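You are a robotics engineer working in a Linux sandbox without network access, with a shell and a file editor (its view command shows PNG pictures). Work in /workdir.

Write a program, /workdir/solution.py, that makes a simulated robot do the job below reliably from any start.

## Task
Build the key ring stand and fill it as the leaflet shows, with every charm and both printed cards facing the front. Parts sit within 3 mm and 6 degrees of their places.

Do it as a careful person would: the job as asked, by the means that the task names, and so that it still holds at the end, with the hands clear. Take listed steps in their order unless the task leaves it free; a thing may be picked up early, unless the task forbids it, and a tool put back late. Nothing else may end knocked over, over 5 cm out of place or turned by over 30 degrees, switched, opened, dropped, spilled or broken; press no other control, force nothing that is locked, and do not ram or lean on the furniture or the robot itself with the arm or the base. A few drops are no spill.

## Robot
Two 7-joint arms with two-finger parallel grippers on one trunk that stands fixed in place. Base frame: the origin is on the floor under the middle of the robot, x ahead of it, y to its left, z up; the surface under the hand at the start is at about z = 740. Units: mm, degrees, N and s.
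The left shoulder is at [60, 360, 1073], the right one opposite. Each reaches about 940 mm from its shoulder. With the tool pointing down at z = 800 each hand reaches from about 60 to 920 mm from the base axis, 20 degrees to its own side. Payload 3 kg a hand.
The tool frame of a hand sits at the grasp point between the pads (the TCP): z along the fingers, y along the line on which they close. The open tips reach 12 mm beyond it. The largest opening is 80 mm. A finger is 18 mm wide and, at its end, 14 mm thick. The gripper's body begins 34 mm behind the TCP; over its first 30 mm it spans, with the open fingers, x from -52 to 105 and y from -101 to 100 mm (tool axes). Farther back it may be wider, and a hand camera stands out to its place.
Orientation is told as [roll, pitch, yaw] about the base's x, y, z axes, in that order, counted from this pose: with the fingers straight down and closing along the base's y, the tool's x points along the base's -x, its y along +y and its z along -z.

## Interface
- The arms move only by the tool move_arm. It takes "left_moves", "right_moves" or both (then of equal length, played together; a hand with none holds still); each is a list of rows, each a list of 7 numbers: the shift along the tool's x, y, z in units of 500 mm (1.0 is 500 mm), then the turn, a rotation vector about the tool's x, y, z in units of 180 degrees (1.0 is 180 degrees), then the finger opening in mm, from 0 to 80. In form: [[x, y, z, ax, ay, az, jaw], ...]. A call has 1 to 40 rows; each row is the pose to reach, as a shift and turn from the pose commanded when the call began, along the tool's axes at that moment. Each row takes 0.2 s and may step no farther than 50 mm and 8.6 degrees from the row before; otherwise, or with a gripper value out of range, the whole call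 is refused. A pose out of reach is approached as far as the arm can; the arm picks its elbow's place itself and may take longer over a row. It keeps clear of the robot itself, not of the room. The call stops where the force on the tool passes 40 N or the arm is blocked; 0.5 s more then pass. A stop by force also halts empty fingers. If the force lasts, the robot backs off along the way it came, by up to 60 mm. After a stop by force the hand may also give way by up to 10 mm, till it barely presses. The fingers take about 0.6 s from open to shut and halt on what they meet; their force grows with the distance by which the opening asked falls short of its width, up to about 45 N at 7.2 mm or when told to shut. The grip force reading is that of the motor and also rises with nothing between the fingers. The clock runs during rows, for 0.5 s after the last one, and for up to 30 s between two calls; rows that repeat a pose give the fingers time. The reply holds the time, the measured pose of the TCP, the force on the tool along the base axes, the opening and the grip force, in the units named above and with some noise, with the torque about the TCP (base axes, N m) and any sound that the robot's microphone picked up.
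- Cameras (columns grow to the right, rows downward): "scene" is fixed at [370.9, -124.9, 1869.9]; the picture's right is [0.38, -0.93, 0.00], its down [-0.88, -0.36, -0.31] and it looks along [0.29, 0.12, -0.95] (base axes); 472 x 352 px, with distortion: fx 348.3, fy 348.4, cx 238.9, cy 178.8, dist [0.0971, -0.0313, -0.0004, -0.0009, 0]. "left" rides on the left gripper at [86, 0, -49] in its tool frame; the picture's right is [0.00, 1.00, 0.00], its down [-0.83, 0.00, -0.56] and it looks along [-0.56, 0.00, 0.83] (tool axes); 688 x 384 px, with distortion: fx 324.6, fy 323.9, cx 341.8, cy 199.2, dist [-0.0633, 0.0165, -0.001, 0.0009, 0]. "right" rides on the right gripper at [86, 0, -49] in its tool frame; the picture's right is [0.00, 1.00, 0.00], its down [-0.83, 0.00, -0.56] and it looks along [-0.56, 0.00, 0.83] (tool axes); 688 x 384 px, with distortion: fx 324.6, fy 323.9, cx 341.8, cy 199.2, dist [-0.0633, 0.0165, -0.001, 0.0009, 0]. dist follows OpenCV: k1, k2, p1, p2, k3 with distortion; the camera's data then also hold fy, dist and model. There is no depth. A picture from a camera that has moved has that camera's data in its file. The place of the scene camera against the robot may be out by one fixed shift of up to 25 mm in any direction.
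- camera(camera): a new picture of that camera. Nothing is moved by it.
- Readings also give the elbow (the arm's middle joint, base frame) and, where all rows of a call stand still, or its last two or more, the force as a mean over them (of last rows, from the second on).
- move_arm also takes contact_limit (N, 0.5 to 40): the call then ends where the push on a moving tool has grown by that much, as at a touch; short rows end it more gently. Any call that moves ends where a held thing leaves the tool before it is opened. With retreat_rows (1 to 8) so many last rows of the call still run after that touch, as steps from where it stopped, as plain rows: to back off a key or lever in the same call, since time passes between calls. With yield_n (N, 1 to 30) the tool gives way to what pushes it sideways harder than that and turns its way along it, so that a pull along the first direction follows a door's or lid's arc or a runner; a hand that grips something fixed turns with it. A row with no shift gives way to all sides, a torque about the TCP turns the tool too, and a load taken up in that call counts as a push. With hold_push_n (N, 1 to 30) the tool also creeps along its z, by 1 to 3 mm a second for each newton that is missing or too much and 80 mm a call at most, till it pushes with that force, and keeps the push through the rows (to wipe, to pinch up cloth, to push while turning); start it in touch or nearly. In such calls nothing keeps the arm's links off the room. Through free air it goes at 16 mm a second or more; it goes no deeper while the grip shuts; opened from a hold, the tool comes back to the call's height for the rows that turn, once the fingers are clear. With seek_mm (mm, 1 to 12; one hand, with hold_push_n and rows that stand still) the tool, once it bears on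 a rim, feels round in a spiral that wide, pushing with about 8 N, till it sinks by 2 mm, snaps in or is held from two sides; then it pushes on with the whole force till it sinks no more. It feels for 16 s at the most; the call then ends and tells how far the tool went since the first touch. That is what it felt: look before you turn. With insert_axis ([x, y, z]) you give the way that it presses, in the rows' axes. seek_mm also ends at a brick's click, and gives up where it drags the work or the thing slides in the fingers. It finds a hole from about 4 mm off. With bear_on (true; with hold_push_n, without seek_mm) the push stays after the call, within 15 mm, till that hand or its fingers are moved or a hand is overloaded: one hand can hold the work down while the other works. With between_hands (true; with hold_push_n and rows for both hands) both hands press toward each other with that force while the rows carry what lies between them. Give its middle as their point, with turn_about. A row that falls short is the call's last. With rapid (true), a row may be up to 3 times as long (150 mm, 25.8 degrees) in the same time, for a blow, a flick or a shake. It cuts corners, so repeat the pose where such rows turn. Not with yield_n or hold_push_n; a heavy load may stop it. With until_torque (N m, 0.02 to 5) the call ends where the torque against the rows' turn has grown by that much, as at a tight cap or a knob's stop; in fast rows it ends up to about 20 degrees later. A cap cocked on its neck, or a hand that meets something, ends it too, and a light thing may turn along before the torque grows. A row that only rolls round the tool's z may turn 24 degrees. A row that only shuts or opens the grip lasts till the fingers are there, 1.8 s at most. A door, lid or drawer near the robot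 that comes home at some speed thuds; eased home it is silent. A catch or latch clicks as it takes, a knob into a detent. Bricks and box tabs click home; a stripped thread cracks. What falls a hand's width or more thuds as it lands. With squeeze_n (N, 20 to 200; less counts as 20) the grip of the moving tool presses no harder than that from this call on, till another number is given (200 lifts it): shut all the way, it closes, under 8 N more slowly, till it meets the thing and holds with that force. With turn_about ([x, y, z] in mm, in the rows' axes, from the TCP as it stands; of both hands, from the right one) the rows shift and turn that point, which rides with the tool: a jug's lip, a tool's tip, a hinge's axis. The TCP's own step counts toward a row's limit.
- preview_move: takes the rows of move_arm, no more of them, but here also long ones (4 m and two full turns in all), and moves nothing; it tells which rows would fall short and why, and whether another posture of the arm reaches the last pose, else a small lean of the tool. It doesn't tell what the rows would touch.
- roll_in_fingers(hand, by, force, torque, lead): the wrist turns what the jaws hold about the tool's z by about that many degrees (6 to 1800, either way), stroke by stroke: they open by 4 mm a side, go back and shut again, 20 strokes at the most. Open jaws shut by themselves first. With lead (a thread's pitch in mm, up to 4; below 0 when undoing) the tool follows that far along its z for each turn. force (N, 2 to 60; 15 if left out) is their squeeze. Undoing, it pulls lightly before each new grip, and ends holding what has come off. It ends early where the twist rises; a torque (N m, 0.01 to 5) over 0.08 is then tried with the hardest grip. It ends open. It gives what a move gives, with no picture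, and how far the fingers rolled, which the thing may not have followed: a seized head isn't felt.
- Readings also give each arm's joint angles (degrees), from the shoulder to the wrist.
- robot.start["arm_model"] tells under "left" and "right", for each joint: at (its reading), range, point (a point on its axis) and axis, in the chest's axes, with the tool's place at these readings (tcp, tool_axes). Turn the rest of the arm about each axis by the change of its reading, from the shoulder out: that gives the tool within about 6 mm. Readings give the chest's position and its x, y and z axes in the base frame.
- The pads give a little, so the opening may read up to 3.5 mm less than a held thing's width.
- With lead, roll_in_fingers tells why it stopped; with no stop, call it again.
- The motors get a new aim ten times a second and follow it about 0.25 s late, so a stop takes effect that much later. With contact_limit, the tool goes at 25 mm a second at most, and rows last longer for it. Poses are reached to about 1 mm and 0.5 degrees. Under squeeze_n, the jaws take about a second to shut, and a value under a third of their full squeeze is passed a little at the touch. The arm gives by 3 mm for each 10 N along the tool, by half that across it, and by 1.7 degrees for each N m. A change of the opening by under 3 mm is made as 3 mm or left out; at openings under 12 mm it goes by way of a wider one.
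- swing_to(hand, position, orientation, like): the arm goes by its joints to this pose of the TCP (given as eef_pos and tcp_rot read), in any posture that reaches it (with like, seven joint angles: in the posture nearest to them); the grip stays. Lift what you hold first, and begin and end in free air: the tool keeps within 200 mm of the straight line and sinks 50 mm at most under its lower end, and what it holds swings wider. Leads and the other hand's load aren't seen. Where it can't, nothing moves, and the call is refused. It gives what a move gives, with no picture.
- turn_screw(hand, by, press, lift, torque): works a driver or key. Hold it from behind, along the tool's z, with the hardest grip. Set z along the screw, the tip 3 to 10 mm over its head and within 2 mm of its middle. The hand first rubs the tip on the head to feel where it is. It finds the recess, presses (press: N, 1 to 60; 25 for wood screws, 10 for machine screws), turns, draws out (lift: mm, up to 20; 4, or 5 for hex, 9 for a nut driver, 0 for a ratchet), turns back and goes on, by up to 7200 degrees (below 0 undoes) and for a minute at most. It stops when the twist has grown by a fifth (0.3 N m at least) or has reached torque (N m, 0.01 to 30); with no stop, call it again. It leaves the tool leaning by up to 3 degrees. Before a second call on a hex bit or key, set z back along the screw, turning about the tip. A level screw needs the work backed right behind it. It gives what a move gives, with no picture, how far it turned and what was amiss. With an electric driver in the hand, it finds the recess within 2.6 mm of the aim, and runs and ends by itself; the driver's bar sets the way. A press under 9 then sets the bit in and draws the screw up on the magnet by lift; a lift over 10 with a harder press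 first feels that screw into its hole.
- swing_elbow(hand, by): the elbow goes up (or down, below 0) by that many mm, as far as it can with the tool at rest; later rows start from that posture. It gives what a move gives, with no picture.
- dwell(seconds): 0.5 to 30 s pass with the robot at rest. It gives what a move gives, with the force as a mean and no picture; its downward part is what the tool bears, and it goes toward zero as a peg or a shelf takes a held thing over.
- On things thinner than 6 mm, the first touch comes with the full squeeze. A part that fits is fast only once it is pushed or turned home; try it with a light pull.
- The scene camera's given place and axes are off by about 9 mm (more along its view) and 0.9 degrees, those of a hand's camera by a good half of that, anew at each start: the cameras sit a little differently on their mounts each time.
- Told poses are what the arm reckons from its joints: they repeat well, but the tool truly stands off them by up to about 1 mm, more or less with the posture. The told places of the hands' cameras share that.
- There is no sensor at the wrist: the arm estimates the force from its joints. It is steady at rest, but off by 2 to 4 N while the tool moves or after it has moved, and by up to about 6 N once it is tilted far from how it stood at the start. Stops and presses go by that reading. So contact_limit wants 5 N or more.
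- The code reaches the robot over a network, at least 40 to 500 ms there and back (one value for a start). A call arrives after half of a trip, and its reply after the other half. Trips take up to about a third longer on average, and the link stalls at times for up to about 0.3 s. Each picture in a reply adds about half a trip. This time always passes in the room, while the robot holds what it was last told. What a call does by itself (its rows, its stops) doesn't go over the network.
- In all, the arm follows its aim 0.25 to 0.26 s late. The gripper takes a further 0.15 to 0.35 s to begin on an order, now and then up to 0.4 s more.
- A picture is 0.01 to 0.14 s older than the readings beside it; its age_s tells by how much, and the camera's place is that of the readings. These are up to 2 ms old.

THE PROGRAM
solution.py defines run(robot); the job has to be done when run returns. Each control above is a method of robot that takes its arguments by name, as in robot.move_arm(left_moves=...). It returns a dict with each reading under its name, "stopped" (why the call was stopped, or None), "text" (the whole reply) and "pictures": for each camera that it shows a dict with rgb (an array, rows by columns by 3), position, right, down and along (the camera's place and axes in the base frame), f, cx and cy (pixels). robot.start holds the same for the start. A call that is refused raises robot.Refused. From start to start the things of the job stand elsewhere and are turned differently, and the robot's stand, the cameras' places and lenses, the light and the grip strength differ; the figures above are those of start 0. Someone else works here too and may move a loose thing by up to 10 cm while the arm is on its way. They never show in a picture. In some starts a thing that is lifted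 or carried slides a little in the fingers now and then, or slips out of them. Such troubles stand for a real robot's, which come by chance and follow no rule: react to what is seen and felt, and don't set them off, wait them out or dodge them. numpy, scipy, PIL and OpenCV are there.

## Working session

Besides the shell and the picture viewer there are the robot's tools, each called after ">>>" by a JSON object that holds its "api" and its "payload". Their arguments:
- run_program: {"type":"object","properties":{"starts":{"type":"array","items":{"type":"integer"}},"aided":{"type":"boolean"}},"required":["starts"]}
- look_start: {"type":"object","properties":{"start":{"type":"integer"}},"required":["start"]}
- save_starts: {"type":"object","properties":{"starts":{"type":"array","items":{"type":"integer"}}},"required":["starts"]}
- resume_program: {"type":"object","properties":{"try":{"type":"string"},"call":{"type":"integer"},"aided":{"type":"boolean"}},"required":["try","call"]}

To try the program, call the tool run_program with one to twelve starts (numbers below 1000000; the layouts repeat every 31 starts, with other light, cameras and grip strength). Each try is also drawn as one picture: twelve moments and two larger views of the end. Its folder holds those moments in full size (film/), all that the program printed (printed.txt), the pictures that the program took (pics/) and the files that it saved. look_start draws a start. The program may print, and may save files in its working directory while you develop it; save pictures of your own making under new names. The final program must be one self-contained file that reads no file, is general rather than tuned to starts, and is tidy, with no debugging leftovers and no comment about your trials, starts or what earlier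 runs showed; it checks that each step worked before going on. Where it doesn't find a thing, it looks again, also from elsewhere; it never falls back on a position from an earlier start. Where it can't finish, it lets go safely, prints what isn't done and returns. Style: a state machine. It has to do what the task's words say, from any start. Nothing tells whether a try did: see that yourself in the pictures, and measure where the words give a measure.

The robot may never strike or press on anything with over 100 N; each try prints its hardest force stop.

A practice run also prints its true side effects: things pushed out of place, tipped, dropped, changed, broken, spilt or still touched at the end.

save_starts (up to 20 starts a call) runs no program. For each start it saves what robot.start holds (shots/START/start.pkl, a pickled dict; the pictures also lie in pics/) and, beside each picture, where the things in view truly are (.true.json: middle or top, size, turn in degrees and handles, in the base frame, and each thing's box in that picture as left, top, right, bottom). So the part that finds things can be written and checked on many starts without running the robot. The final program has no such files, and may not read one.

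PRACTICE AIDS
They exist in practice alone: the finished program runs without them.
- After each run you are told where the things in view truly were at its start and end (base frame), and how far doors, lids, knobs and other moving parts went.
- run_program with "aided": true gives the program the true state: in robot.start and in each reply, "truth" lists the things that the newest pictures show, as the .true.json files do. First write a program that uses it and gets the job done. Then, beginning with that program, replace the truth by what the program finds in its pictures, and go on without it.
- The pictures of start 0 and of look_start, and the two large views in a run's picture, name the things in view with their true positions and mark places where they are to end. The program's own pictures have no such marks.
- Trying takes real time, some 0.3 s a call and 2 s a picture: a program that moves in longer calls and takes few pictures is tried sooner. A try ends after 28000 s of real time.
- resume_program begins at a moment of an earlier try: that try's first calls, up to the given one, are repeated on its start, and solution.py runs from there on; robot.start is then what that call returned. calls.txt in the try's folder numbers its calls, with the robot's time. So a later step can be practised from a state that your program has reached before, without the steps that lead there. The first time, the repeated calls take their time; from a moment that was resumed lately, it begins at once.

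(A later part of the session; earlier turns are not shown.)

```bash
cd /workdir && cat src/c_vision.py src/d_search.py
```

```text
# -------------------------------------------------------------------------------------- vision

def told_pose(data):
    """The pose of a camera as the robot tells it."""
    matrix = pose(*data["position"])
    axes = np.array([data["right"], data["down"], data["along"]], float).T
    matrix[:3, :3] = Rotation.from_matrix(axes).as_matrix()
    return matrix


class Picture:
    """A picture of a hand camera, placed by the arm's own readings and the camera's fitted mount."""

    def __init__(self, data, arm):
        self.arm, self.gap, self.hand = arm, arm.gap, arm.pose
        self.rgb = data["rgb"].astype(np.float32)
        self.focal = np.array([data["f"], data.get("fy", data["f"])])
        self.centre = np.array([data["cx"], data["cy"]])
        self.distortion = data.get("dist", np.zeros(5))
        smooth = cv2.GaussianBlur(self.rgb, (0, 0), 0.6)
        self.slopes = [cv2.Sobel(smooth, cv2.CV_32F, *order, scale=1 / 8) for order in ((1, 0), (0, 1))]

    @property
    def camera(self):
        return self.hand @ self.arm.mount

    def project(self, points):
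        """Pixel places of points, and whether they lie in the picture."""
        local = apply(inv(self.camera), points)
        depth = np.maximum(local[..., 2], 1.0)
        x, y = np.clip(local[..., 0] / depth, -3, 3), np.clip(local[..., 1] / depth, -3, 3)
        k1, k2, p1, p2, k3 = self.distortion
        r = x * x + y * y
        radial = 1 + r * (k1 + r * (k2 + r * k3))
        bent = np.stack([x * radial + 2 * p1 * x * y + p2 * (r + 2 * x * x),
                         y * radial + 2 * p2 * x * y + p1 * (r + 2 * y * y)], -1)
        pixels = bent * self.focal + self.centre
        size = np.array(self.rgb.shape[1::-1])
        return pixels, (local[..., 2] > 10) & ((pixels > 3) & (pixels < size - 4)).all(-1) & (r < 2)

    def fingers(self):
        return self.hand, [corners + [[-1.5], [1.5]] for corners in hand_boxes(self.gap)[:6]]

    def occluders(self, parts):
        return Solids([self.fingers()] + [(part.pose, part.shape.bulk) for part in parts])


def sample(image, pixels, method=cv2.INTER_LINEAR):
    pixels = pixels.astype(np.float32)
    return cv2.remap(image, pixels[..., 0], pixels[..., 1], method, borderMode=cv2.BORDER_REPLICATE)


class Edges:
    """The edge points of one part that a picture should show, and how they move in it."""

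    def __init__(self, picture, part, occluders):
        self.picture, self.part = picture, part
        shape, frame, eye = part.shape, part.pose, picture.camera[:3, 3]
        sight = apply(inv(frame), eye) - shape.points
        scale = picture.focal[0] / np.linalg.norm(sight, axis=1)
        facing = np.einsum("nfk,nk->nf", shape.normals, unit(sight))
        wide_faces = (facing * shape.widths * scale[:, None] > 2.5).all(1)
        outline = (facing > 0).sum(1) == 1
        sideways = np.abs((unit(sight) * shape.along).sum(1)) < 0.96
        points = apply(frame, shape.points)
        keep = np.flatnonzero((outline | wide_faces) & sideways & picture.project(points)[1])
        keep = keep[~occluders.hide(apply(frame, shape.lookouts[keep]), eye)]
        self.points, self.strand = points[keep], shape.strand[keep]
        self.trust = 2 / (1 + np.bincount(self.strand, minlength=1)[self.strand] / 8)   # one edge's points err alike
        self.pixels = picture.project(self.points)[0]
        motion = np.stack([picture.project(self.points + 0.01 * axis)[0] - self.pixels for axis in np.eye(3)], -1)
        self.tangent = unit(np.einsum("nik,nk->ni", motion, shape.along[keep] @ frame[:3, :3].T))
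        self.normal = self.tangent[:, ::-1] * [1, -1]
        self.gradient = np.einsum("ni,nik->nk", self.normal, motion) / 0.01

    def jacobian(self, frame):
        """Pixels across the edge for each mm and degree of motion in the given frame."""
        turning = np.radians(np.cross(self.points - frame[:3, 3], self.gradient))
        return np.c_[self.gradient @ frame[:3, :3], turning @ frame[:3, :3]]

    def strength(self, offsets):
        """How strong a like-directed edge is at these offsets across each point, from 0 to 1."""
        if not len(self.points):
            return np.zeros((0, len(offsets)))
        pixels = self.pixels[:, None] + offsets[:, None] * self.normal[:, None]
        du, dv = (sample(slope, pixels, cv2.INTER_CUBIC) for slope in self.picture.slopes)
        across, along = (np.linalg.norm(du * way[:, None, :1] + dv * way[:, None, 1:], axis=2)
                         for way in (self.normal, self.tangent))
        contrast = np.maximum(np.sqrt(np.maximum(across ** 2 - 2 * along ** 2, 0)) - 1.0, 0)
        return contrast / (contrast + 8.0)


def nearest_peaks(strength, offsets, expected, window):
    """For each point the offset and strength of the best edge near the expected offset."""
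    before, here, after = strength[:, :-2], strength[:, 1:-1], strength[:, 2:]
    merit = np.where((here > before) & (here >= after), here, 0)
    merit = merit * np.exp(-0.5 * ((offsets[1:-1] - expected[:, None]) / window) ** 2)
    rows, best = np.arange(len(strength)), merit.argmax(1)
    a, b, c = before[rows, best], here[rows, best], after[rows, best]
    between = np.clip(0.5 * (a - c) / np.minimum(a - 2 * b + c, -1e-9), -0.5, 0.5)
    found = merit[rows, best] > 0.02
    return offsets[1 + best] + between * (offsets[1] - offsets[0]), np.where(found, b, 0)


def best_step(jacobian, strength, offsets):
    """Searches the whole range of doubt (one unit per unknown) for the step that meets most edges."""
    random = np.random.default_rng(0)
    rows = random.permutation(len(jacobian))[:700]
    jacobian, strength = jacobian[rows], strength[rows]
    mean, spread = np.zeros(jacobian.shape[1]), np.eye(jacobian.shape[1])
    for blur in (4, 3, 3, 2, 2, 1, 1):
        steps = random.multivariate_normal(mean, spread, 1200)
        columns = np.rint((steps @ jacobian.T - offsets[0]) / (offsets[1] - offsets[0])).astype(int)
        met = gaussian_filter1d(strength, blur, axis=1)[np.arange(len(rows)), columns.clip(0, len(offsets) - 1)]
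        elite = steps[np.argsort(0.2 * (steps ** 2).sum(1) - met.sum(1))[:30]]
        mean, spread = elite.mean(0), 2 * np.cov(elite.T) + 1e-4 * np.eye(len(mean))
    return elite[0]


def fit(pictures, parts, doubts, camera_doubt=None, search=True):
    """Moves parts, each with all that rides on it, until their edges lie on those of the pictures.

    doubts maps each free part to the likely error of its pose along and about its own axes. With
    camera_doubt the mount of the pictures' camera is fitted along with them.
    """
    arm, free = pictures[0].arm, list(doubts)
    priors = [part.local for part in free] + [arm.mount]
    scale = np.concatenate([*doubts.values(), np.zeros(6) if camera_doubt is None else camera_doubt])
    total = np.zeros(len(scale))
    for searching in ([True] if search else []) + [False, False]:
        found, blocks = [], []
        for picture in pictures:
            occluders = picture.occluders(parts)
            for part in parts:
                if any(part.rides_on(mover) for mover in free):
                    edges = Edges(picture, part, occluders)
                    found.append(edges)
                    blocks.append(np.hstack([edges.jacobian(mover.pose) * part.rides_on(mover) for mover in free]
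                                            + [-edges.jacobian(picture.camera)]))
        jacobian = np.vstack(blocks) * scale
        if len(jacobian) < 6:
            return
        reach = np.clip(3 * np.percentile(np.linalg.norm(jacobian, axis=1), 90), 6, 45) if searching else 6
        offsets = np.arange(-reach, reach, 0.5)
        strength = np.vstack([edges.strength(offsets) for edges in found])
        trust = np.concatenate([edges.trust for edges in found])
        step = best_step(jacobian, strength * trust[:, None], offsets) if searching else np.zeros(len(scale))
        for window in (2.0, 1.5, 1.0, 1.0):
            measured, weight = nearest_peaks(strength, offsets, jacobian @ step, window)
            weight = trust * weight / (1 + (2 * (measured - jacobian @ step) / window) ** 2)
            normal = jacobian.T @ (jacobian * weight[:, None]) + np.eye(len(scale))
            step = np.linalg.solve(normal, jacobian.T @ (weight * measured) - total)
        total += step
        *locals_, arm.mount = (prior @ from_vector(change)
                               for prior, change in zip(priors, (total * scale).reshape(-1, 6)))
        for part, local in zip(free, locals_):
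            part.local = local


def support(pictures, parts, wanted, play=0.0, fewest=10):
    """The share of the wanted parts' visible edge points that have an edge on them, give or take play mm."""
    offsets, hits = np.arange(-7, 7.1, 0.5), []
    for picture in pictures:
        occluders = picture.occluders(parts)
        for part in wanted:
            edges = Edges(picture, part, occluders)
            window = np.hypot(1, play * np.linalg.norm(edges.gradient, axis=1))
            measured, weight = nearest_peaks(edges.strength(offsets), offsets, 0 * window, window[:, None])
            hits.extend((np.abs(measured) < window) & (weight > 0.15))
    return float(np.mean(hits)) if len(hits) >= fewest else 0.0


# ------------------------------------------------------------------- finding things on the table

TABLE = np.array([[490.0, -560.0], [900.0, 520.0]])     # where the middle of a thing may lie


def ramp(values, start, end):
    return np.clip((values - start) / (end - start), 0, 1)


def local_contrast(brightness, width, full):
    level = np.log(brightness + 10)
    return np.tanh((level - cv2.GaussianBlur(level, (0, 0), width)) / full)


def light_wood(red, green, blue):
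    return local_contrast(red + green, 6, 0.15)


def white(red, green, blue):
    return np.maximum(local_contrast(blue, 30, 0.6), 0) * ramp(blue / red, 0.62, 0.75)


def teal(red, green, blue):
    return ramp(red / green, 0.78, 0.62) * ramp(blue / green, 0.6, 0.75) * ramp(blue / green, 1.3, 1.15)


def card_colour(red, green, blue):
    return np.max([ramp(green / red, 0.55, 0.42), ramp(blue / red, 1.3, 1.55),
                   ramp(blue / green, 0.42, 0.3) * ramp(green / red, 0.7, 0.76)], axis=0)


def grid_probes(weight, xs, ys, zs):
    return np.array([(*point, weight) for point in itertools.product(xs, ys, zs)])


@dataclass
class Pattern:
    """What a thing looks like: a colour measure, and weighted points at which to read it."""
    measure: callable
    probes: np.ndarray
    height: float
    yaws: np.ndarray
    room: tuple = (15, 15)      # no second find this near to the first, along its x and y


def base_pattern():
    """The top is lighter than its holes and than what lies around it."""
    on_top = np.flatnonzero(BASE.normals[:, :, 2].max(1) > 0)[::4]
    points, outward = BASE.points[on_top], BASE.normals[on_top].sum(1) * [1, 1, 0]
    beside = np.where(BASE.widths[on_top, :1] == ENDLESS, 1.5, 3.0)
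    probes = [np.c_[points - 3 * outward, np.ones(len(points))], np.c_[points + beside * outward, -np.ones(len(points))]]
    return Pattern(light_wood, np.vstack(probes), DECK_Z, np.arange(-90, 90, 2.0))


def rail_pattern():
    ys = np.arange(-115, 116, 10.0)
    probes = [grid_probes(1, (-9, 9), ys, [-8]), grid_probes(-0.7, (-25, 25), ys, [-8]),
              grid_probes(-1, (-9, 9), (-136, -128, 128, 136), [-8])]
    return Pattern(white, np.vstack(probes), BOARD_Z + 24, np.arange(-90, 90, 2.0), room=(22, 200))


def holder_pattern():
    xs, ys = np.arange(-64, 65, 8.0), (90, 20)
    probes = [grid_probes(1, xs, ys, [8]), grid_probes(1, xs[xs > -20], ys, [34]), grid_probes(2, xs[xs > 28], ys, [62]),
              grid_probes(-0.5, xs, (110, 55, 0), [8]), grid_probes(-2, xs[xs < -28], ys, [62])]
    return Pattern(teal, np.vstack(probes), DECK_Z, np.arange(-180, 180, 4.0))


def rack_pattern():
    xs, ys, heights = np.array(RACK_ROWS[:3]) - 2, np.add.outer(RACK_COLUMNS, (-17, 17)).ravel(), (12, 32, 48)
    probes = [grid_probes(1, xs, ys, heights), grid_probes(-1, xs - 20, ys, [32]), grid_probes(-1, xs + 20, ys, [32]),
              grid_probes(-2, xs, (-135, -64, 0, 64, 135), [48])]
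    return Pattern(card_colour, np.vstack(probes), BOARD_Z + 19, np.arange(-45, 46, 3.0))


PATTERNS = {BASE: base_pattern(), RAIL: rail_pattern(), HOLDER: holder_pattern(), RACK: rack_pattern()}


def plan_view(pictures, images, xs, ys, z):
    """The mean of the images, each drawn onto the level plane at height z."""
    points = np.stack([*np.meshgrid(xs, ys, indexing="ij"), np.full((len(xs), len(ys)), z)], -1)
    total, count = 0.0, 0.5
    for picture, image in zip(pictures, images):
        pixels, inside = picture.project(points)
        tips = picture.project(apply(picture.hand, np.array([[9.0, 0, 13]])))[0][0]
        inside &= pixels[..., 1] < tips[1]
        total, count = total + sample(image, pixels) * inside, count + inside
    return (total / count).astype(np.float32)


def candidates(pictures, pattern, region, count):
    """The level poses within the region at which the pictures best show the pattern."""
    cell = 2.5
    rim = int(np.linalg.norm(pattern.probes[:, :2], axis=1).max() / cell) + 2
    xs, ys = (np.arange(low - rim * cell, high + rim * cell, cell) for low, high in region.T)
    images = [pattern.measure(*np.moveaxis(cv2.GaussianBlur(p.rgb, (0, 0), 0.8) + 3, 2, 0)) for p in pictures]
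    layers = {z: plan_view(pictures, images, xs, ys, pattern.height + z) for z in set(pattern.probes[:, 2])}
    size = len(xs) - 2 * rim, len(ys) - 2 * rim
    best, best_yaw = np.full(size, -np.inf), np.zeros(size)
    for yaw in pattern.yaws:
        score = np.zeros(size, np.float32)
        cells = np.rint(apply(pose(yaw=yaw), pattern.probes[:, :3])[:, :2] / cell).astype(int) + rim
        for (i, j), (z, weight) in zip(cells, pattern.probes[:, 2:]):
            score += float(weight) * layers[z][i:i + size[0], j:j + size[1]]
        best_yaw[score > best] = yaw
        best = np.maximum(best, score)
    places = np.stack([*np.meshgrid(xs[rim:-rim], ys[rim:-rim], indexing="ij"), np.zeros(size)], -1)
    found = []
    for _ in range(count):
        peak = np.unravel_index(best.argmax(), size)
        found.append(pose(*places[peak][:2], pattern.height, yaw=best_yaw[peak]))
        best[(np.abs(apply(inv(found[-1]), places)[..., :2]) < pattern.room).all(-1)] = -np.inf
    return found


def settle(pictures, parts, part, guess):
    """Fits a loose part from a rough guess, and returns how well the pictures bear it out.

    The search cannot tell a base from one turned round, or a flat rail from one rolled on an edge.
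    """
    family = [other for other in parts if other.rides_on(part)]
    doubt = [4, 4, 3, 0.8, 8, 1.5] if part.shape is RAIL else [6, 6, 0.7, 0.15, 0.15, 1.5]
    results = []
    for roll in (0, -20, 20) if part.shape is RAIL else (0,):
        part.local = guess @ pose(z=-12 - abs(roll) / 7, pitch=roll) @ pose(z=12)
        fit(pictures, parts, {part: doubt})
        for turn in (0, 180) if part.shape is BASE else (0,):
            part.local = part.local @ pose(yaw=turn)
            results.append((support(pictures, parts, family, fewest=100), part.local))
    quality, part.local = max(results, key=lambda result: result[0])
    return quality


def face_colour(pictures, parts, part):
    """The colour of the bare card of a key ring, as shares of red, green and blue."""
    spots = grid_probes(0, (-1.2, 1.2), (-18, -14, 14, 18), np.arange(8, 43, 5.0))[:, :3]
    seen = []
    for picture in pictures:
        eye = picture.camera[:3, 3]
        sight = unit(apply(inv(part.pose), eye) - spots)
        points = apply(part.pose, spots)
        pixels, inside = picture.project(points)
        clear = inside & (sight[:, 0] * np.sign(spots[:, 0]) > 0.15) & ~picture.occluders(parts).hide(points, eye)
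        seen.extend(sample(picture.rgb, pixels[None])[0, clear])
    return np.median(seen / (np.sum(seen, axis=1, keepdims=True) + 1), axis=0) if len(seen) >= 8 else None
```

```bash
cd /workdir && cat src/e_arms.py src/f_plans.py
```

```text
# ---------------------------------------------------------------------------------------- arms

FAST, CAREFUL, SLOW, CREEP = 45.0, 20.0, 8.0, 2.5     # mm a row
ROW_TURN = 8.0                                        # degrees a row
ARM_SPAN, WRIST_BEHIND, WRIST_ASIDE = 719.0, 207.0, 88.0
WRIST_RANGE = (-200.0, 110.0)
HAND_RADIUS = 106.0
REST_JOINTS = [0, -29, 0, 149, 0, 60, 0]


class Trouble(Exception):
    """Something did not go as planned; the state machine decides what comes next."""


class Stopped(Trouble):
    """A move was cut short."""


class Arm:
    """One arm: its readings, the pose it was last told, and what it can reach."""

    def __init__(self, robot, side):
        start = robot.start
        self.robot, self.side, self.sign = robot, side, 1 if side == "left" else -1
        self.shoulder = np.add(start["chest position"], start["arm_model"][side]["point"][1])
        self.read(start)
        self.aim, self.jaw = self.pose, float(np.clip(self.gap, 0, 80))
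        self.mount = inv(self.pose) @ told_pose(start["pictures"][side])
        self.grasp = Part("grasp", None, np.eye(4), self)     # carries the held part as it slides
        self.rest = tool(440, 345 * self.sign, 1060)
        self.wall = 530.0                                     # y of the wall at the table's left end

    def read(self, reply):
        self.pose = tool(*reply[f"{self.side}_eef_pos"], *reply[f"{self.side}_tcp_rot"])
        self.gap = reply[f"{self.side}_finger_gap"]
        self.force = np.array(reply[f"{self.side}_wrist_force"])
        self.joints = reply[f"{self.side}_joint angles"]

    def look(self):
        """Lets the arm come to rest and takes a picture; later moves count from where it truly stands."""
        self.read(self.robot.dwell(seconds=0.5))
        self.aim = self.pose
        return Picture(self.robot.camera(camera=self.side)["pictures"][self.side], self)

    def swing_to_rest(self):
        """Goes by the joints, which also undoes the elbow's creeping sideways as the wrist turns to and fro."""
        try:
            self.read(self.robot.swing_to(hand=self.side, position=self.rest[:3, 3].tolist(),
                                          orientation=[0, 0, 0], like=REST_JOINTS))
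            self.aim = self.pose
        except self.robot.Refused:
            self.move((self.rest, FAST))

    def stretch_left(self, target):
        """By how many mm the arm could still stretch at this pose."""
        axis = target[:3, 2]
        away = target[:3, 3] - WRIST_BEHIND * axis - self.shoulder
        return ARM_SPAN - np.linalg.norm(away - WRIST_ASIDE * unit(away - (away @ axis) * axis))

    def wrist_angle(self, target):
        """About what the last joint reads at this pose, with the elbow up."""
        forearm = unit(target[:3, 3] - WRIST_BEHIND * target[:3, 2] - self.shoulder) - [0, 0, 0.55]
        x, y, _ = forearm @ target[:3, :3]
        return wrapped(45 - self.sign * np.degrees(np.arctan2(y, -x))) - 45

    def margin(self, target):
        """The stretch that is left, or a negative number where the wrist would be at its stop or at the wall."""
        free = WRIST_RANGE[0] < self.wrist_angle(target) < WRIST_RANGE[1] and self.from_wall(target) > 0
        return self.stretch_left(target) if free else -100.0

    def from_wall(self, target):
        return self.wall - HAND_RADIUS - target[1, 3] + min(WRIST_BEHIND * target[1, 2], 0)

    def within_reach(self, target):
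        """The pose itself, or one drawn toward the shoulder as far as is needed."""
        target = pose(y=min(self.from_wall(target), 0)) @ target
        inward = unit((self.shoulder - target[:3, 3]) * [1, 1, 0])
        while self.stretch_left(target) < 4 and (self.shoulder - target[:3, 3]) @ inward > 300:
            target = pose(*(3 * inward)) @ target
        return target

    def _coordinates(self, target):
        """Place, lean and twist of a pose, with the twist counted the way that the wrist can turn."""
        hinge = np.cross([0, 0, -1], target[:3, 2])
        lean = unit(hinge) * np.degrees(np.arctan2(np.linalg.norm(hinge), -target[2, 2]))
        twist = heading(from_vector(np.r_[0, 0, 0, -lean]) @ target @ DOWNWARD)
        dx, dy, _ = target[:3, 3] - self.shoulder
        rough = np.degrees(np.arctan2(dy, dx)) + self.sign * self.wrist_angle(target)
        return np.r_[target[:3, 3], lean[:2], rough + wrapped(twist - rough)]

    def between(self, start, end, step):
        """Poses from start (not included) to end, a step apart, and half that at either end."""
        first, last = self._coordinates(start), self._coordinates(end)
        change = last - first
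        turn = np.linalg.norm(change[3:5]) + abs(change[5])
        count = int(np.ceil(max(np.linalg.norm(change[:3]) / step, turn / ROW_TURN, 1e-3)))
        shares = np.r_[(np.arange(count) + 0.5) / count, 1] if count > 1 else [1]
        return [from_vector(np.r_[c[:5], 0]) @ tool(yaw=c[5]) for c in first + np.outer(shares, change)]

    def path(self, *legs):
        """The rows' poses for legs of (goal, step)."""
        poses = [self.aim]
        for goal, step in legs:
            poses += self.between(poses[-1], goal, step)
        return poses[1:]

    def move(self, *legs, jaw=None):
        self.jaw = self.jaw if jaw is None else jaw
        drive({self: self.path(*legs) or [self.aim]})


def drive(paths):
    """Plays the arms' paths together, and raises Stopped where they are not followed to the end."""
    robot, length = next(iter(paths)).robot, max(map(len, paths.values()))
    for first in range(0, length, 40):
        moves, ends = {}, {}
        for arm, path in paths.items():
            targets = [path[min(k, len(path) - 1)] for k in range(first, min(first + 40, length))]
            steps = [to_vector(inv(arm.aim) @ target) / np.repeat([500, 180], 3) for target in targets]
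            moves[f"{arm.side}_moves"] = [[*map(float, step), float(arm.jaw)] for step in steps]
            ends[arm] = targets[-1]
        reply = robot.move_arm(**moves)
        reason = reply["stopped"] or ("out of reach" if "out of reach" in reply["text"] else None)
        for arm in paths:
            arm.read(reply)
            arm.aim = arm.pose if reason else ends[arm]
        if reason:
            raise Stopped(reason)


# ------------------------------------------------------------------------------------ planning

CARD_LEAN = 3.2                # key rings tip forward in their slots under the weight of the charm
HOVER = 10.0                   # height over the rim of a seat from which it is looked at
STAND_AT = np.array([660.0, 0.0])
RACK_TO_WALL, RACK_TO_EDGE = 305.0, 157.5     # the wall on the left, and the board's front edge


@dataclass
class Seat:
    """A place in the stand: the name of the part that belongs there, and what it sits on."""
    label: str
    wants: str
    local: np.ndarray
    host: "Seat" = None
    depth: float = SEAT_DEPTH
    drop: float = 0.0          # the last stretch, where the hand has no room and the part slides down alone
    by_way_of: "Seat" = None   # where the part can be set down to be gripped anew
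    part: Part = None

    @property
    def pose(self):
        return self.local if self.host is None else self.host.part.pose @ self.local


def leaflet(base):
    """The seats in the leaflet's order, as stages within which the order is free.

    The hand needs the room over the rows behind the one that it fills, and the sign leaves the inner
    back slots open from the side only; the outer slots of the middle row serve to change the grip.
    """
    floor = Seat("base", "base", None, part=base)
    sides = [Seat(f"{name} side", "side", pose(0, y), floor) for name, y in (("right", -85), ("left", 85))]
    post = Seat("post", "post", pose(82, 0), floor)
    rails = [Seat(f"rail {row + 1}", "rail", pose(x, 0, top + 24), floor, depth=9) for row, (x, top) in enumerate(STEPS)]
    cards = [Seat("sign", "sign", pose(z=176), post), Seat("price card", "price card", pose(-88, 0), floor, drop=5)]
    rings = {(row, colour): Seat(f"{colour} key ring in row {row + 1}", colour, pose(0, y), rails[row])
             for row in range(3) for colour, y in COLUMNS.items()}
    order = [(0, colour) for colour in COLUMNS]
    for inner, outer in (("red", "white"), ("blue", "yellow")):
        for key in ((1, inner), (2, inner), (2, outer)):
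            rings[key].by_way_of = rings[1, outer]
        order += [(1, inner), (2, inner), (2, outer), (1, outer)]
    return [[*sides, post], *([seat] for seat in (*rails, *cards, *(rings[key] for key in order)))]


@dataclass
class Handling:
    """How a kind of part is held: its thickness, openings to take it with, and grips with their costs."""
    thickness: float
    openings: tuple            # the usual one first
    grips: list
    turns: tuple = (0,)        # turns about z that leave it the same
    circles: tuple = (1.0, 1.7, 2.5)     # radii in which it is led round on a rim that it has met


def edge_grips(offsets, z):
    """Grips from above across a part's x, at these distances from its middle, the camera either way."""
    return [(tool(0, way * offset, z, yaw=yaw), cost + (0.3 if way * yaw > 0 else 0))
            for offset, cost in offsets for way in ((1, -1) if offset else (1,)) for yaw in (-90, 90)]


def leaning_grips(*variants):
    """Grips across a part's x with the wrist toward either end of it and the camera on top."""
    return [(tool(0, way * offset, z, pitch=lean, yaw=way * 90), cost)
            for offset, z, lean, cost in variants for way in (1, -1)]


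HANDLING = {
    SIDE: Handling(9, (24,), [(tool(-2, 0, 40, pitch=-lean) @ pose(yaw=turn), abs(lean) / 10 + turn / 180)
                           for lean in (0, 10, 20, 30, -10) for turn in (0, 180)]),
    POST: Handling(16, (30,), [(tool(0, -25, 168, pitch=lean, yaw=90), abs(lean) / 10) for lean in (0, -10, -20, -30, 10)],
                   turns=(0, 180), circles=(3.0, 4.5, 6.0)),
    RAIL: Handling(26, (38, 31), [(grip, cost + extra) for z, extra in ((-6, 0), (1, 2))
                                  for grip, cost in edge_grips([(0, 0), (30, 0.5), (55, 1), (80, 1.5), (104, 2), (112, 4)], z)],
                   turns=(0, 180)),
    SIGN: Handling(2, (14,), edge_grips([(0, 0), (20, 0.5), (40, 1)], 42)
                   + leaning_grips((20, 40, 15, 1.5), (10, 40, 32, 2.5))),
    PRICE_CARD: Handling(2, (14,), edge_grips([(0, 0), (15, 1)], 30) + leaning_grips((15, 28, 15, 1.5), (18, 26, 30, 2.5))),
    KEY_RING: Handling(2, (14,), edge_grips([(0, 0), (11, 0.5)], 52.5) + leaning_grips((27, 39, 70, 2))),
}


@dataclass
class Plan:
    """One errand: an arm takes a part by a grip, then sets it in a seat or drags its carrier along."""
    arm: Arm
    part: Part
    grip: np.ndarray
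    opening: float
    turn: float = 0.0
    seat: Seat = None
    drag: list = None
    origin: Seat = None        # where the part was taken from
    attempts: int = 0

    @property
    def handling(self):
        return HANDLING[self.part.shape]

    @property
    def taking(self):
        return self.part.upright @ pose(yaw=self.turn) @ self.grip

    @property
    def key(self):
        return self.arm, self.part, id(self.grip), self.turn


def backed_off(target, by):
    return target @ pose(z=-by)


def obstacles(parts, *without):
    floor = np.eye(4), [box((545, 1100), 700, (700, BOARD_Z)), box((500, 545), 700, (700, BOARD_Z - 9))]
    return Solids([floor] + [(part.pose, part.shape.bulk) for part in parts
                             if not any(part.rides_on(other) for other in without)])


def room(solids, targets, gap, load=()):
    """The clearance of the hand, and of the (pose in the hand, boxes) of its load, at each pose."""
    bodies = [(np.eye(4), hand_boxes(gap)), *load]
    hands = Solids([(target @ local, boxes) for target in targets for local, boxes in bodies])
    return hands.clearances(solids).reshape(len(targets), -1).min(1)


def merit(clearance, margin, cost):
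    """How good a plan is; minus infinity where it cannot be done."""
    if clearance < 1.5 or margin < 3:
        return -np.inf
    return min(clearance, 6) + min(margin, 18) / 4 - cost


def plan_transfer(arms, parts, offered, seats, failed):
    """The best way to bring one of the offered parts into one of the seats, or None; failed ones come last."""
    best, best_merit = None, -np.inf
    for part in offered:
        handling, solids = HANDLING[part.shape], obstacles(parts, part)
        choices = itertools.product(arms, seats, handling.openings, handling.turns, handling.grips)
        for arm, seat, opening, turn, (grip, cost) in choices:
            plan = Plan(arm, part, grip, opening, turn, seat)
            taking, seated = plan.taking, raised(seat.pose @ grip, seat.drop)
            opened = [taking, backed_off(taking, 15), backed_off(taking, 30), seated, backed_off(seated, 15)]
            closed = [raised(taking, SEAT_DEPTH + HOVER), raised(seated, seat.depth + HOVER)]
            margin = min(arm.margin(target) for target in opened + closed)
            cost += np.linalg.norm(taking[:2, 3] - arm.shoulder[:2]) / 1000
            cost += 5 * (failed.count(plan.key) + handling.openings.index(opening))
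            if merit(np.inf, margin, cost) > best_merit:
                clearance = min(*room(solids, opened, opening), *room(solids, closed, handling.thickness))
                if merit(clearance, margin, cost) > best_merit:
                    best, best_merit = plan, merit(clearance, margin, cost)
    return best


def plan_drag(arms, parts, handles, ways):
    """The grip on one of the handles with which their carrier gets farthest along one of the ways."""
    best, best_merit = None, -np.inf
    for part, way in itertools.product(handles, ways):
        handling, carrier = HANDLING[part.shape], part.root
        opening = handling.openings[0]
        standing, passed = obstacles(parts, part), obstacles(parts, carrier)
        for arm, (grip, cost) in itertools.product(arms, handling.grips):
            taking = part.upright @ grip
            targets = [place @ inv(carrier.pose) @ taking for place in way]
            able = np.array([arm.margin(target) for target in targets]) > 5
            able &= np.abs(np.diff([arm.wrist_angle(target) for target in [taking, *targets]])) < 90
            count = np.cumprod(able).sum()
            if count and arm.margin(taking) > 5:
                count = np.cumprod(room(passed, targets[:count], opening) > 5).sum()
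                value = merit(room(standing, [taking], opening)[0], arm.margin(backed_off(taking, 30)), cost)
                value -= len(way) - count + 10 * (count < len(way))
                if count and value > best_merit:
                    best, best_merit = Plan(arm, part, grip, opening, drag=way[:count]), value
    return best


def level_way(*stations):
    """Level poses a short step apart through stations of (x, y, yaw)."""
    way = []
    for start, end in itertools.pairwise(np.array(stations, float)):
        count = int(np.ceil(max(np.linalg.norm(end[:2] - start[:2]) / 10, abs(end[2] - start[2]) / 4)))
        way += [pose(x, y, DECK_Z, yaw=yaw) for x, y, yaw in np.linspace(start, end, count + 1)[1:]]
    return way


def crowding(base, parts, places, wanted):
    """For each place of the base, how badly it falls short of the wanted distance from other things."""
    others = Solids([(part.pose, part.shape.bulk) for part in parts if not part.rides_on(base)])
    return np.maximum(wanted - Solids([(place, BASE.boxes) for place in places]).clearances(others), 0) ** 2


def overhang(rack, places):
    """For each place of the base, how far its feet come too near the front or back edge of the board."""
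    feet = np.array([apply(place, BASE_FEET)[:, 0] for place in places]) - rack.pose[0, 3] + RACK_TO_EDGE
    return np.maximum(np.maximum(10 - feet, feet - BOARD_DEPTH + 10).max(1), 0)


def building_site(base, rack, parts, arm):
    """A free spot for the base, facing the robot, where the arm that brings the key rings reaches all of it."""
    spots = np.array(list(itertools.product(STAND_AT[0] + np.arange(0, 90, 5.0), np.arange(-110, 40, 5.0))))
    places = [pose(x, y, DECK_Z) for x, y in spots]
    farthest = tool(0, COLUMNS["white"] - 11, 140, yaw=-90)
    shortfall = np.maximum([15 - arm.margin(place @ farthest) for place in places], 0)
    cost = crowding(base, parts, places, 22) / 3 + np.linalg.norm((spots - STAND_AT) * [1.5, 1], axis=1)
    return spots[(cost + 5 * shortfall + 3 * overhang(rack, places)).argmin()]


def ways_to_site(base, rack, parts, site):
    """The clearest way there: slide to a spot, turn on it, slide on; either way round if that is close."""
    def trouble(places):
        return crowding(base, parts, places, 10) + overhang(rack, places) ** 2

    start, yaw = base.pose[:2, 3], heading(base.pose)
    spots = [start, site, *itertools.product(np.arange(680, 800, 10.0), np.arange(-110, 50, 8.0))]
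    options = []
    for first in [yaw] + ([yaw - 360 * np.sign(yaw)] if abs(yaw) > 150 else []):
        turns = [pose(z=DECK_Z, yaw=angle) for angle in np.linspace(first, 0, 16)]
        turning = trouble([pose(*spot) @ turn for spot in spots for turn in turns])
        detours = [np.linalg.norm(spot - start) + np.linalg.norm(spot - site) for spot in np.array(spots)]
        promising = np.argsort(turning.reshape(len(spots), -1).sum(1) + detours)[:8]
        ways = [level_way((*start, first), (*spots[k], first), (*spots[k], 0), (*site, 0)) for k in promising]
        options.append(min(ways, key=lambda way: trouble(way).sum() + 5 * len(way)))
    return options


def plan_route(arm, parts, goal, gap):
    """Legs that take the hand and its load to the goal over everything, no higher than need be."""
    held = [part for part in parts if part.rides_on(arm)]
    load = [(inv(arm.pose) @ part.pose, part.shape.bulk) for part in held]
    solids, start = obstacles(parts, arm), arm.aim
    ends = room(solids, [start, goal], gap, load)
    best, best_slack = None, -np.inf
    for rise in (None, 0, 20, 40, 65, 90, 120, 150, 185, 220, 260):
        corners = [] if rise is None else [
            arm.within_reach(raised(end, max(start[2, 3], goal[2, 3]) + rise - end[2, 3])) for end in (start, goal)]
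        samples = [target for a, b in itertools.pairwise([start, *corners, goal]) for target in arm.between(a, b, 12)]
        gone = np.array([[np.linalg.norm((target - end)[:3, 3]) for end in (start, goal)] for target in samples])
        needed = np.minimum((ends - 1.5 + 0.2 * np.maximum(gone - 20, 0)).min(1), 20)
        slack = (room(solids, samples, gap, load) - needed).min()
        if slack > best_slack + 0.5 or slack >= 0:
            best, best_slack = corners, slack
        if slack >= 0:
            break
    corners = [corner for corner in best if min(np.linalg.norm(corner - end) for end in (start, goal)) > 0.5]
    return [(corner, FAST) for corner in corners] + [(goal, FAST)]
```

```bash
cd /workdir && cat mk.py odd.py rp.py t20.py ed.py; ls runs; ls
```

```text
"""mk.py [final] | [stop N] [resume RUNDIR CALL] [hook FILE]"""
import sys,glob,pickle,base64
src=''.join(open(f).read() for f in sorted(glob.glob('/workdir/src/[a-y]_*.py')))
a=sys.argv[1:]
if 'final' not in a:
    cfg=''
    if 'stop' in a: cfg+=f"_STOP_AFTER = {a[a.index('stop')+1]}\n"
    if 'hook' in a: cfg+=open(a[a.index('hook')+1]).read()+'\n'
    if 'resume' in a:
        d,c=a[a.index('resume')+1:][:2];L=pickle.load(open(d+'/log.pkl','rb'))
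        print('snapshots at',list(L['snaps']))
        st=dict(L['log'][0][2]);st['pictures']={k:{kk:vv for kk,vv in v.items() if kk!='rgb'} for k,v in st['pictures'].items()}
        cfg+='_RESUME = %r\n'%base64.b64encode(pickle.dumps(dict(start=st,snap=L['snaps'][int(c)],call=int(c)))).decode()
    src+=open('/workdir/dev_tail.py').read().replace('#CONFIG\n',cfg)
open('/workdir/solution.py','w').write(src)
"""odd.py RUNDIR...: only the errands with something unusual, and the final inspection's outliers"""
import sys,subprocess,re
for d in sys.argv[1:]:
    out=subprocess.run(['python','brief.py',d],capture_output=True,text=True).stdout.split('\n')
    n=sum(l.startswith('@') for l in out);o=sum(l.count(' o') for l in out if l.startswith('@'))
    txt=open(d+'/printed.txt').read()
    g=re.findall(r'gap 8\.\d (\d+)',txt)
    print(out[0],n,'errands; grip',g[0] if g else '?','circled',o,'|',txt.strip().split('\n')[-2][:150])
    for l in out[1:]:
        l=re.sub(r'\| INSPECT.*','',l)
        if re.search(r'!!|SLID|\[search|\[recover|\[retreat|\(d\d\d| \| | o.* o',l) or re.search(r'[ts]0\.[0-7]|G0\.[0-6]',l): print('   ',l[:330])
    for m in re.finditer(r'INSPECT (.*?) \[(.*?)\] (\S+)',txt):
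        v=[abs(float(x)) for x in m[2].split()]
        if float(m[3])<.7 or max(v[:2])>1.3 or v[2]>2 or max(v[3:])>1.5: print('    I',m[1],m[2],m[3])
# offline replay of a logged run with the current sources
from devlib import *
def load(d): return pickle.load(open(d+'/log.pkl','rb'))
exec(open('/workdir/dev_tail.py').read().split('_fit, _support = fit')[0].replace("globals().items()","list(globals().items())"))
class Dummy:
    Refused=KeyError
    def __init__(s,start): s.start=start
def job_at(L,call):
    job=Job(Dummy(L['log'][0][2]));_restore(job,L['snaps'][call]);return job
def reply(L,call): return L['log'][call-L['offset']][2]
def picture(L,job,call):
    side=L['log'][call-L['offset']][1]['camera'];arm=job.left if side=='left' else job.right
    for c in range(call,L['offset'],-1):
        if L['log'][c-L['offset']][0]!='camera': arm.read(reply(L,c));break
    return Picture(reply(L,call)['pictures'][side],arm)
def resurvey(L):
    """survey with the current sources from the logged pictures"""
    class Rep:
        Refused=KeyError
        def __init__(s): s.start=L['log'][0][2];s.i=0
        def __getattr__(s,name):
            def f(**k):
                while True:
                    s.i+=1;n,a,r=L['log'][s.i]
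                    if n==name: return r
            return f
    job=Job(Rep());job.survey();return job
def gam(im,g=.7): return (255*(im/255.)**g).astype(np.uint8)
def both(p,parts,s,crop=None,only=None):
    a=overlay(p,parts,s=s,crop=crop,only=only);r=overlay(p,parts,s=s,crop=crop,only=[Part('',SIDE,pose(z=1e5))])
    return gam(np.hstack([r,a]) if a.shape[1]<=900 else np.vstack([r,a]))
from rp import *
seen=set()
for st in range(31):
    for t in truth(st):
        if t['name'] not in seen and ('sign' in t['name'] or 'price' in t['name'] or 'pig' in t['name'] or 'board' in t['name']): seen.add(t['name']);print(st,t)
ims=[]
for d in sys.argv[1:]:
    L=load(d);c=max(L['snaps']);job=job_at(L,c)
    k=max(i for i,(n,a,r) in enumerate(L['log']) if n=='camera');p=picture(L,job,k)
    job.measure(p,job.base)
    ims.append(both(p,job.parts,2,crop=(190,20,500,300)))
save('v/insp.png',np.vstack(ims))
def sub(f,a,b,n=1):
    f='/workdir/src/'+f if not f.startswith('/') else f
    s=open(f).read();assert s.count(a)>=1,(f,a);open(f,'w').write(s.replace(a,b) if n==0 else s.replace(a,b,n))
def between(f,a,b,new):
    f='/workdir/src/'+f;s=open(f).read();i=s.index(a);j=s.index(b,i);open(f,'w').write(s[:i]+new+s[j:])
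002_start1
005_start1
006_start1
007_start15
008_start15
009_start15
009_start23
010_start9
011_start0
011_start1
011_start13
011_start16
011_start19
011_start21
011_start28
011_start5
012_start0
013_start0
014_start0
015_start0
016_start0
017_start0
018_start1
018_start13
018_start5
019_start13
019_start15
019_start26
019_start8
020_start15
020_start19
020_start26
021_start13
021_start19
022_start31
022_start32
022_start44
022_start46
022_start50
022_start57
brief.py
calL.npy
calR.npy
dev1.py
dev_tail.py
dev_tail_survey.py
devlib.py
e1.py
e2.py
e3.py
e4.py
e5.py
e6.py
e7.py
e8.py
ed.py
head.py
hook1.py
ik.py
lib.py
mk.py
odd.py
pics
replay.py
rp.py
runs
shots
show.sh
solution.py
src
src_bak
start0
t1.py
t10.py
t11.py
t12.py
t13.py
t14.py
t15.py
t16.py
t17.py
t18.py
t19.py
t2.py
t20.py
t3.py
t4.py
t5.py
t6.py
t7.py
t8.py
t9.py
v
```

```bash
cd /workdir && cat dev_tail.py brief.py devlib.py; ls runs/022_start46; wc runs/022_start46/printed.txt; tail -25 runs/022_start46/printed.txt
```

```text
# ================= development wrapper =================
import pickle as _pickle, base64 as _b64, time as _time, traceback as _tb
np.set_printoptions(precision=2, suppress=True, linewidth=200)
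_SHAPES = {k: v for k, v in globals().items() if isinstance(v, Shape)}
class _Logged:
    def __init__(s, robot, start):
        s.robot, s.start, s.log, s.t, s.last = robot, start, [('start', None, start)], 0, 'left'
        s.Refused = robot.Refused
    def err(s, a, r, rows):
        arm = getattr(s.job, a); T = tool(*r[a + '_eef_pos'], *r[a + '_tcp_rot']); aim = arm.aim
        if rows: aim = aim @ from_vector(np.array(rows[-1][:6]) * np.repeat([500, 180], 3))
        return np.r_[(T - aim)[:3, 3], to_vector(T @ inv(aim))[3:]].round(1)
    def __getattr__(s, name):
        def call(**k):
            r = getattr(s.robot, name)(**k); s.log.append((name, k, r)); s.t = r.get('time', s.t)
            if name != 'camera':
                side = [a for a in ('left', 'right') if a + '_moves' in k] or [k.get('hand', 'left')]
                if name == 'dwell': side = [s.last]
                s.last = side[-1]
                a = side[0]; rows = k.get(a + '_moves', [])
                snd = [l for l in r['text'].split('\n') if 'sound' in l.lower() or 'reach' in l.lower()]
                print(f"    #{len(s.log)-1+_OFFSET} {s.t:.0f}s {name[:4]} {''.join(x[0] for x in side)} n{len(rows)}", np.array(r[a + '_eef_pos']), 'e', s.err(a, r, rows), 'F', np.array(r[a + '_wrist_force']).round(1),
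                      'gap', r[a + '_finger_gap'], r[a + '_grasp_force'], r['stopped'] or '', *snd)
            else:
                print(f"    #{len(s.log)-1+_OFFSET} cam {k['camera']}")
            return r
        return call
def _snapshot(job):
    def ref(c):
        if c is None: return None
        for a in job.arms:
            if c is a.grasp: return a.side
        return job.parts.index(c)
    simple = {k: v for k, v in vars(job).items() if isinstance(v, (int, float, bool, str, np.ndarray, type(None)))}
    return dict(parts=[(p.name, [k for k, v in _SHAPES.items() if v is p.shape][0], p.local, ref(p.carrier), p.lean) for p in job.parts],
                seats=[ref(s.part) for s in job.seats], simple=simple,
                arms=[{k: v for k, v in vars(a).items() if isinstance(v, (int, float, np.ndarray))} for a in job.arms])
def _restore(job, snap):
    job.parts = [Part(n, _SHAPES[s], np.eye(4)) for n, s, *_ in snap['parts']]
    for p, (n, s, local, c, lean) in zip(job.parts, snap['parts']):
        p.local, p.lean, p.carrier = local, lean, None if c is None else job.parts[c]
    vars(job).update(snap['simple'])
    job.base = job.parts[0]; job.rack = [p for p in job.parts if p.shape is RACK][0]
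    job.stages = leaflet(job.base); job.seats = sum(job.stages, [])
    for s, k in zip(job.seats, snap['seats']): s.part = None if k is None else job.parts[k]
    for a, d in zip(job.arms, snap['arms']): vars(a).update(d)
_fit, _support = fit, support
def fit(pictures, parts, doubts, *a, **k):
    before = {p: p.pose for p in doubts}
    r = _fit(pictures, parts, doubts, *a, **k)
    if _VERBOSE[0]:
        for p in doubts: print('      fit', p.name, to_vector(inv(before[p]) @ p.pose))
    return r
def support(pictures, parts, wanted, *a, **k):
    r = _support(pictures, parts, wanted, *a, **k)
    if _VERBOSE[0]: print('      support', wanted[0].name, np.round(r, 2))
    return r
_VERBOSE = [False]; _OFFSET = 0; _RESUME = None; _STOP_AFTER = None; _HOOK = None
#CONFIG
def run(robot):
    global _OFFSET
    snaps = {}
    res = _pickle.loads(_b64.b64decode(_RESUME)) if _RESUME else None
    R = _Logged(robot, res['start'] if res else robot.start)
    job = R.job = Job(R)
    if res:
        _restore(job, res['snap']); _OFFSET = res['call']
    count = [0]
    for st in State:
        def wrap(name, f):
            def g():
                if name == 'survey' and res and not snaps:
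                    return State.CHOOSE
                _VERBOSE[0] = name != 'survey'
                if name == 'choose':
                    try: snaps[len(R.log) - 1 + _OFFSET] = _snapshot(job)
                    except Exception as e: print('no snapshot', e)
                    count[0] += 1
                    if _STOP_AFTER and count[0] > _STOP_AFTER: return None
                print(f"  [{name}]")
                r = f()
                if name == 'choose' and r is State.TAKE:
                    p = job.plan
                    print(f"PLAN @{len(R.log)-1+_OFFSET}", p.arm.side, p.part.name, '->', p.seat.label if p.seat else 'drag',
                          np.round([*p.grip[:3, 3], *Rotation.from_matrix((p.grip @ DOWNWARD)[:3, :3]).as_euler('xyz', degrees=True)[1:]]))
                return r
            return g
        setattr(job, st.value, wrap(st.value, getattr(job, st.value)))
    if _HOOK: _HOOK(job, R)
    try:
        job.run()
    except Exception:
        print(_tb.format_exc())
    finally:
        if getattr(robot, 'replay', False) is not True:
            _pickle.dump(dict(log=R.log, snaps=snaps, offset=_OFFSET, resumed=res), open('log.pkl', 'wb'))
        print('END', R.t)
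    return job
"""brief.py RUNDIR...: one line per errand"""
import sys,re
for d in sys.argv[1:]:
    print('==',d);cur=None;t=0
    def flush():
        if cur: print(cur)
    state=None
    for l in open(d+'/printed.txt'):
        l=l.rstrip();s=re.sub(r'\s+',' ',l).strip().replace('[ ','[').replace(' ]',']')
        m=re.match(r'#(\d+) (\d+)s (\w+) (\w+) n(\d+)',s)
        if s.startswith('PLAN'): flush();cur=re.sub(r'key ring in row ','r',s[5:].split(' [')[0])+f' {t}s';n=0;fits=[]
        elif m:
            t=int(m[2])
            if cur and state=='[set_in]' and m[5]=='10' and abs(float(re.search(r'e \[(.*?)\]',s)[1].split()[2]))>=0 and fits: cur+=' o'
            if cur and ('stopped' in s or 'ound' in s or 'reach' in s): cur+=' !!'+s[s.index('gap'):][:110]
        elif s.startswith('['):
            state=s;fits=[]
            if s not in('[take]','[set_in]','[check]','[choose]') and cur: cur+=' '+s
        elif s.startswith('fit'): last=s;fits.append(s)
        elif s.startswith('support') and cur and fits:
            v=[float(x) for x in re.search(r'\[(.*)\]',last)[1].split()];q=float(s.split()[-1])
            if last.startswith('fit grasp'):
                k=sum(f.startswith('fit grasp') for f in fits)
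                if k%2: q0=q;cur+=f' G{q:.2f}'
                elif q>q0+.1: cur+=f' SLID{q:.2f}({v[0]:.1f},{v[2]:.1f},{v[4]:.1f})'
            elif len(fits)==1: cur+=f' {state[1]}{q:.2f}'+(f'(d{(v[0]**2+v[1]**2)**.5:.0f})' if abs(v[0])+abs(v[1])>4.5 else '')
        elif not s.startswith('#') and not s.endswith(' is in') and not s.startswith('support'):
            if cur: cur+=' | '+s[:150]
            else: print(s[:200])
    flush()
import pickle,glob,json,time,sys,re
import numpy as np,cv2
np.set_printoptions(precision=2,suppress=True,linewidth=170)
for _f in sorted(glob.glob('/workdir/src/[a-y]_*.py')): exec(compile(open(_f).read(),_f,'exec'))
class FakeArm:
    def __init__(s,side,st,gap=12):
        s.side=side;s.calibration=np.eye(4);s.gap=gap
        s.mount=inv(tool(*st[side+'_eef_pos'],*st[side+'_tcp_rot']))@told_pose(st['pictures'][side])
def loadlog(path,skip=0):
    log=pickle.load(open(path,'rb'));A={s:FakeArm(s,log[0]) for s in('left','right')}
    return [Picture(r['pictures'][s],A[s]) for r in log[skip:] for s in A if s in r.get('pictures',{})],A
def overlay(p,parts,s=2,only=None,crop=None):
    im=cv2.resize(p.rgb.clip(0,255).astype(np.uint8),None,fx=s,fy=s,interpolation=cv2.INTER_CUBIC);occ=p.occluders(parts)
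    off=np.arange(-3,3.1,.5)
    for part in only or parts:
        e=Edges(p,part,occ);st=e.strength(off);m,w=nearest_peaks(st,off,np.zeros(len(st)),1.)
        for q,ok in zip(e.pixels,(abs(m)<1)&(w>.15)):
            cv2.circle(im,tuple(np.round(((q+.5)*s-.5)*16).astype(int).tolist()),12,(0,255,0) if ok else (255,0,255),-1,cv2.LINE_AA,4)
    if crop: im=im[int(crop[1]*s):int(crop[3]*s),int(crop[0]*s):int(crop[2]*s)]
    return im
def save(n,im): cv2.imwrite(n,np.ascontiguousarray(im[:,:,::-1]) if im.ndim==3 else im)
def tile(ims,c=2):
    ims=list(ims)+[ims[0]*0]*(-len(ims)%c)
    return np.vstack([np.hstack(ims[i:i+c]) for i in range(0,len(ims),c)])
def truth(start):
    T={}
    for f in glob.glob(f'/workdir/shots/{start%31}/pics/*.true.json'):
        for t in json.load(open(f))['things']: T[(t['name'],tuple(t['centre']))]=t
    return list(T.values())
def ortho(p,frame,w,h,s=2):
    g=np.stack(np.meshgrid(np.arange(-w*s,w*s)/s,np.arange(-h*s,h*s)/s,indexing='xy'),-1);g=np.concatenate([g,0*g[...,:1]],-1)
    px,ok=p.project(apply(frame,g));return (sample(p.rgb,px,cv2.INTER_CUBIC)*ok[...,None]).clip(0,255).astype(np.uint8)
def calibrated(st,run='011'):
    P,A=loadlog(f'runs/{run}_start{st}/log.pkl',1)
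    t=[t for t in truth(st) if 'stand base' in t['name']][0]
    for side in A:
        base=Part('base',BASE,pose(t['centre'][0],t['centre'][1],DECK_Z,yaw=t['yaw']+90))
        Q=[p for p in P if p.arm.side==side]
        for k in (1,0): fit(Q,[base],{base:[4,4,.3,.05,.05,1.5]},[4,4,8,.5,.5,.5],search=k)
    return P,A,base
def gridded(im,w,h,s,step=10):
    im=im.copy()
    for k in range(-30,31):
        u=int((k*step+w)*s);v=int((k*step+h)*s)
        if 0<=u<im.shape[1]: im[:6,u]=(0,255,255);im[::4,u]=(0,255,255) if k%5==0 else im[::4,u]
        if 0<=v<im.shape[0]: im[v,:6]=(0,255,255);im[v,::4]=(0,255,255) if k%5==0 else im[v,::4]
    return im
calls.txt
film
film.png
log.pkl
pics
printed.txt
solution.py
 1292 14594 76717 runs/022_start46/printed.txt
      fit blue [ 0.57 -0.05  0.48  0.01  0.22  0.01]
      support blue 0.85
      fit blue [-0.01 -0.04  1.19  0.22  0.09  0.02]
      support blue 0.85
INSPECT blue key ring in row 2 [ 0.6 -0.   0.5  0.   0.2  0. ] 0.85
      fit blue [ 0.15 -0.04  0.26 -0.02  0.05  0.  ]
      support blue 0.72
      fit blue [-0.16 -0.07  1.75 -0.06 -0.31 -0.08]
      support blue 0.75
INSPECT blue key ring in row 3 [ 0.1 -0.   0.3 -0.   0.1  0. ] 0.72
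      fit yellow [ 0.73 -0.51  0.6   0.05  0.24 -0.01]
      support yellow 0.65
      fit yellow [ 0.6  -0.37  1.36  0.68  0.61 -0.26]
      support yellow 0.76
INSPECT yellow key ring in row 3 [ 0.7 -0.5  0.6  0.   0.2 -0. ] 0.65
      fit yellow [-0.16 -0.42 -0.22  0.1  -0.03 -0.01]
      support yellow 0.88
      fit yellow [0.21 0.02 1.74 0.91 0.75 0.1 ]
      support yellow 0.89
INSPECT yellow key ring in row 2 [-0.2 -0.4 -0.2  0.1 -0.  -0. ] 0.88
  [finish]
    #523 810s move l n8 [ 639.2  240.3 1059.6] e [-0.8  0.3 -0.4 -0.1  0.2  0.2] F [-1.  -1.   1.1] gap 14.5 0.2 
    #524 812s swin l n0 [ 440.   345.3 1060.1] e [-200.   105.3    0.1    0.    -0.1   -0. ] F [-0.9  0.   0.1] gap 14.5 0.0 
the stand is built and filled
END 811.8
```

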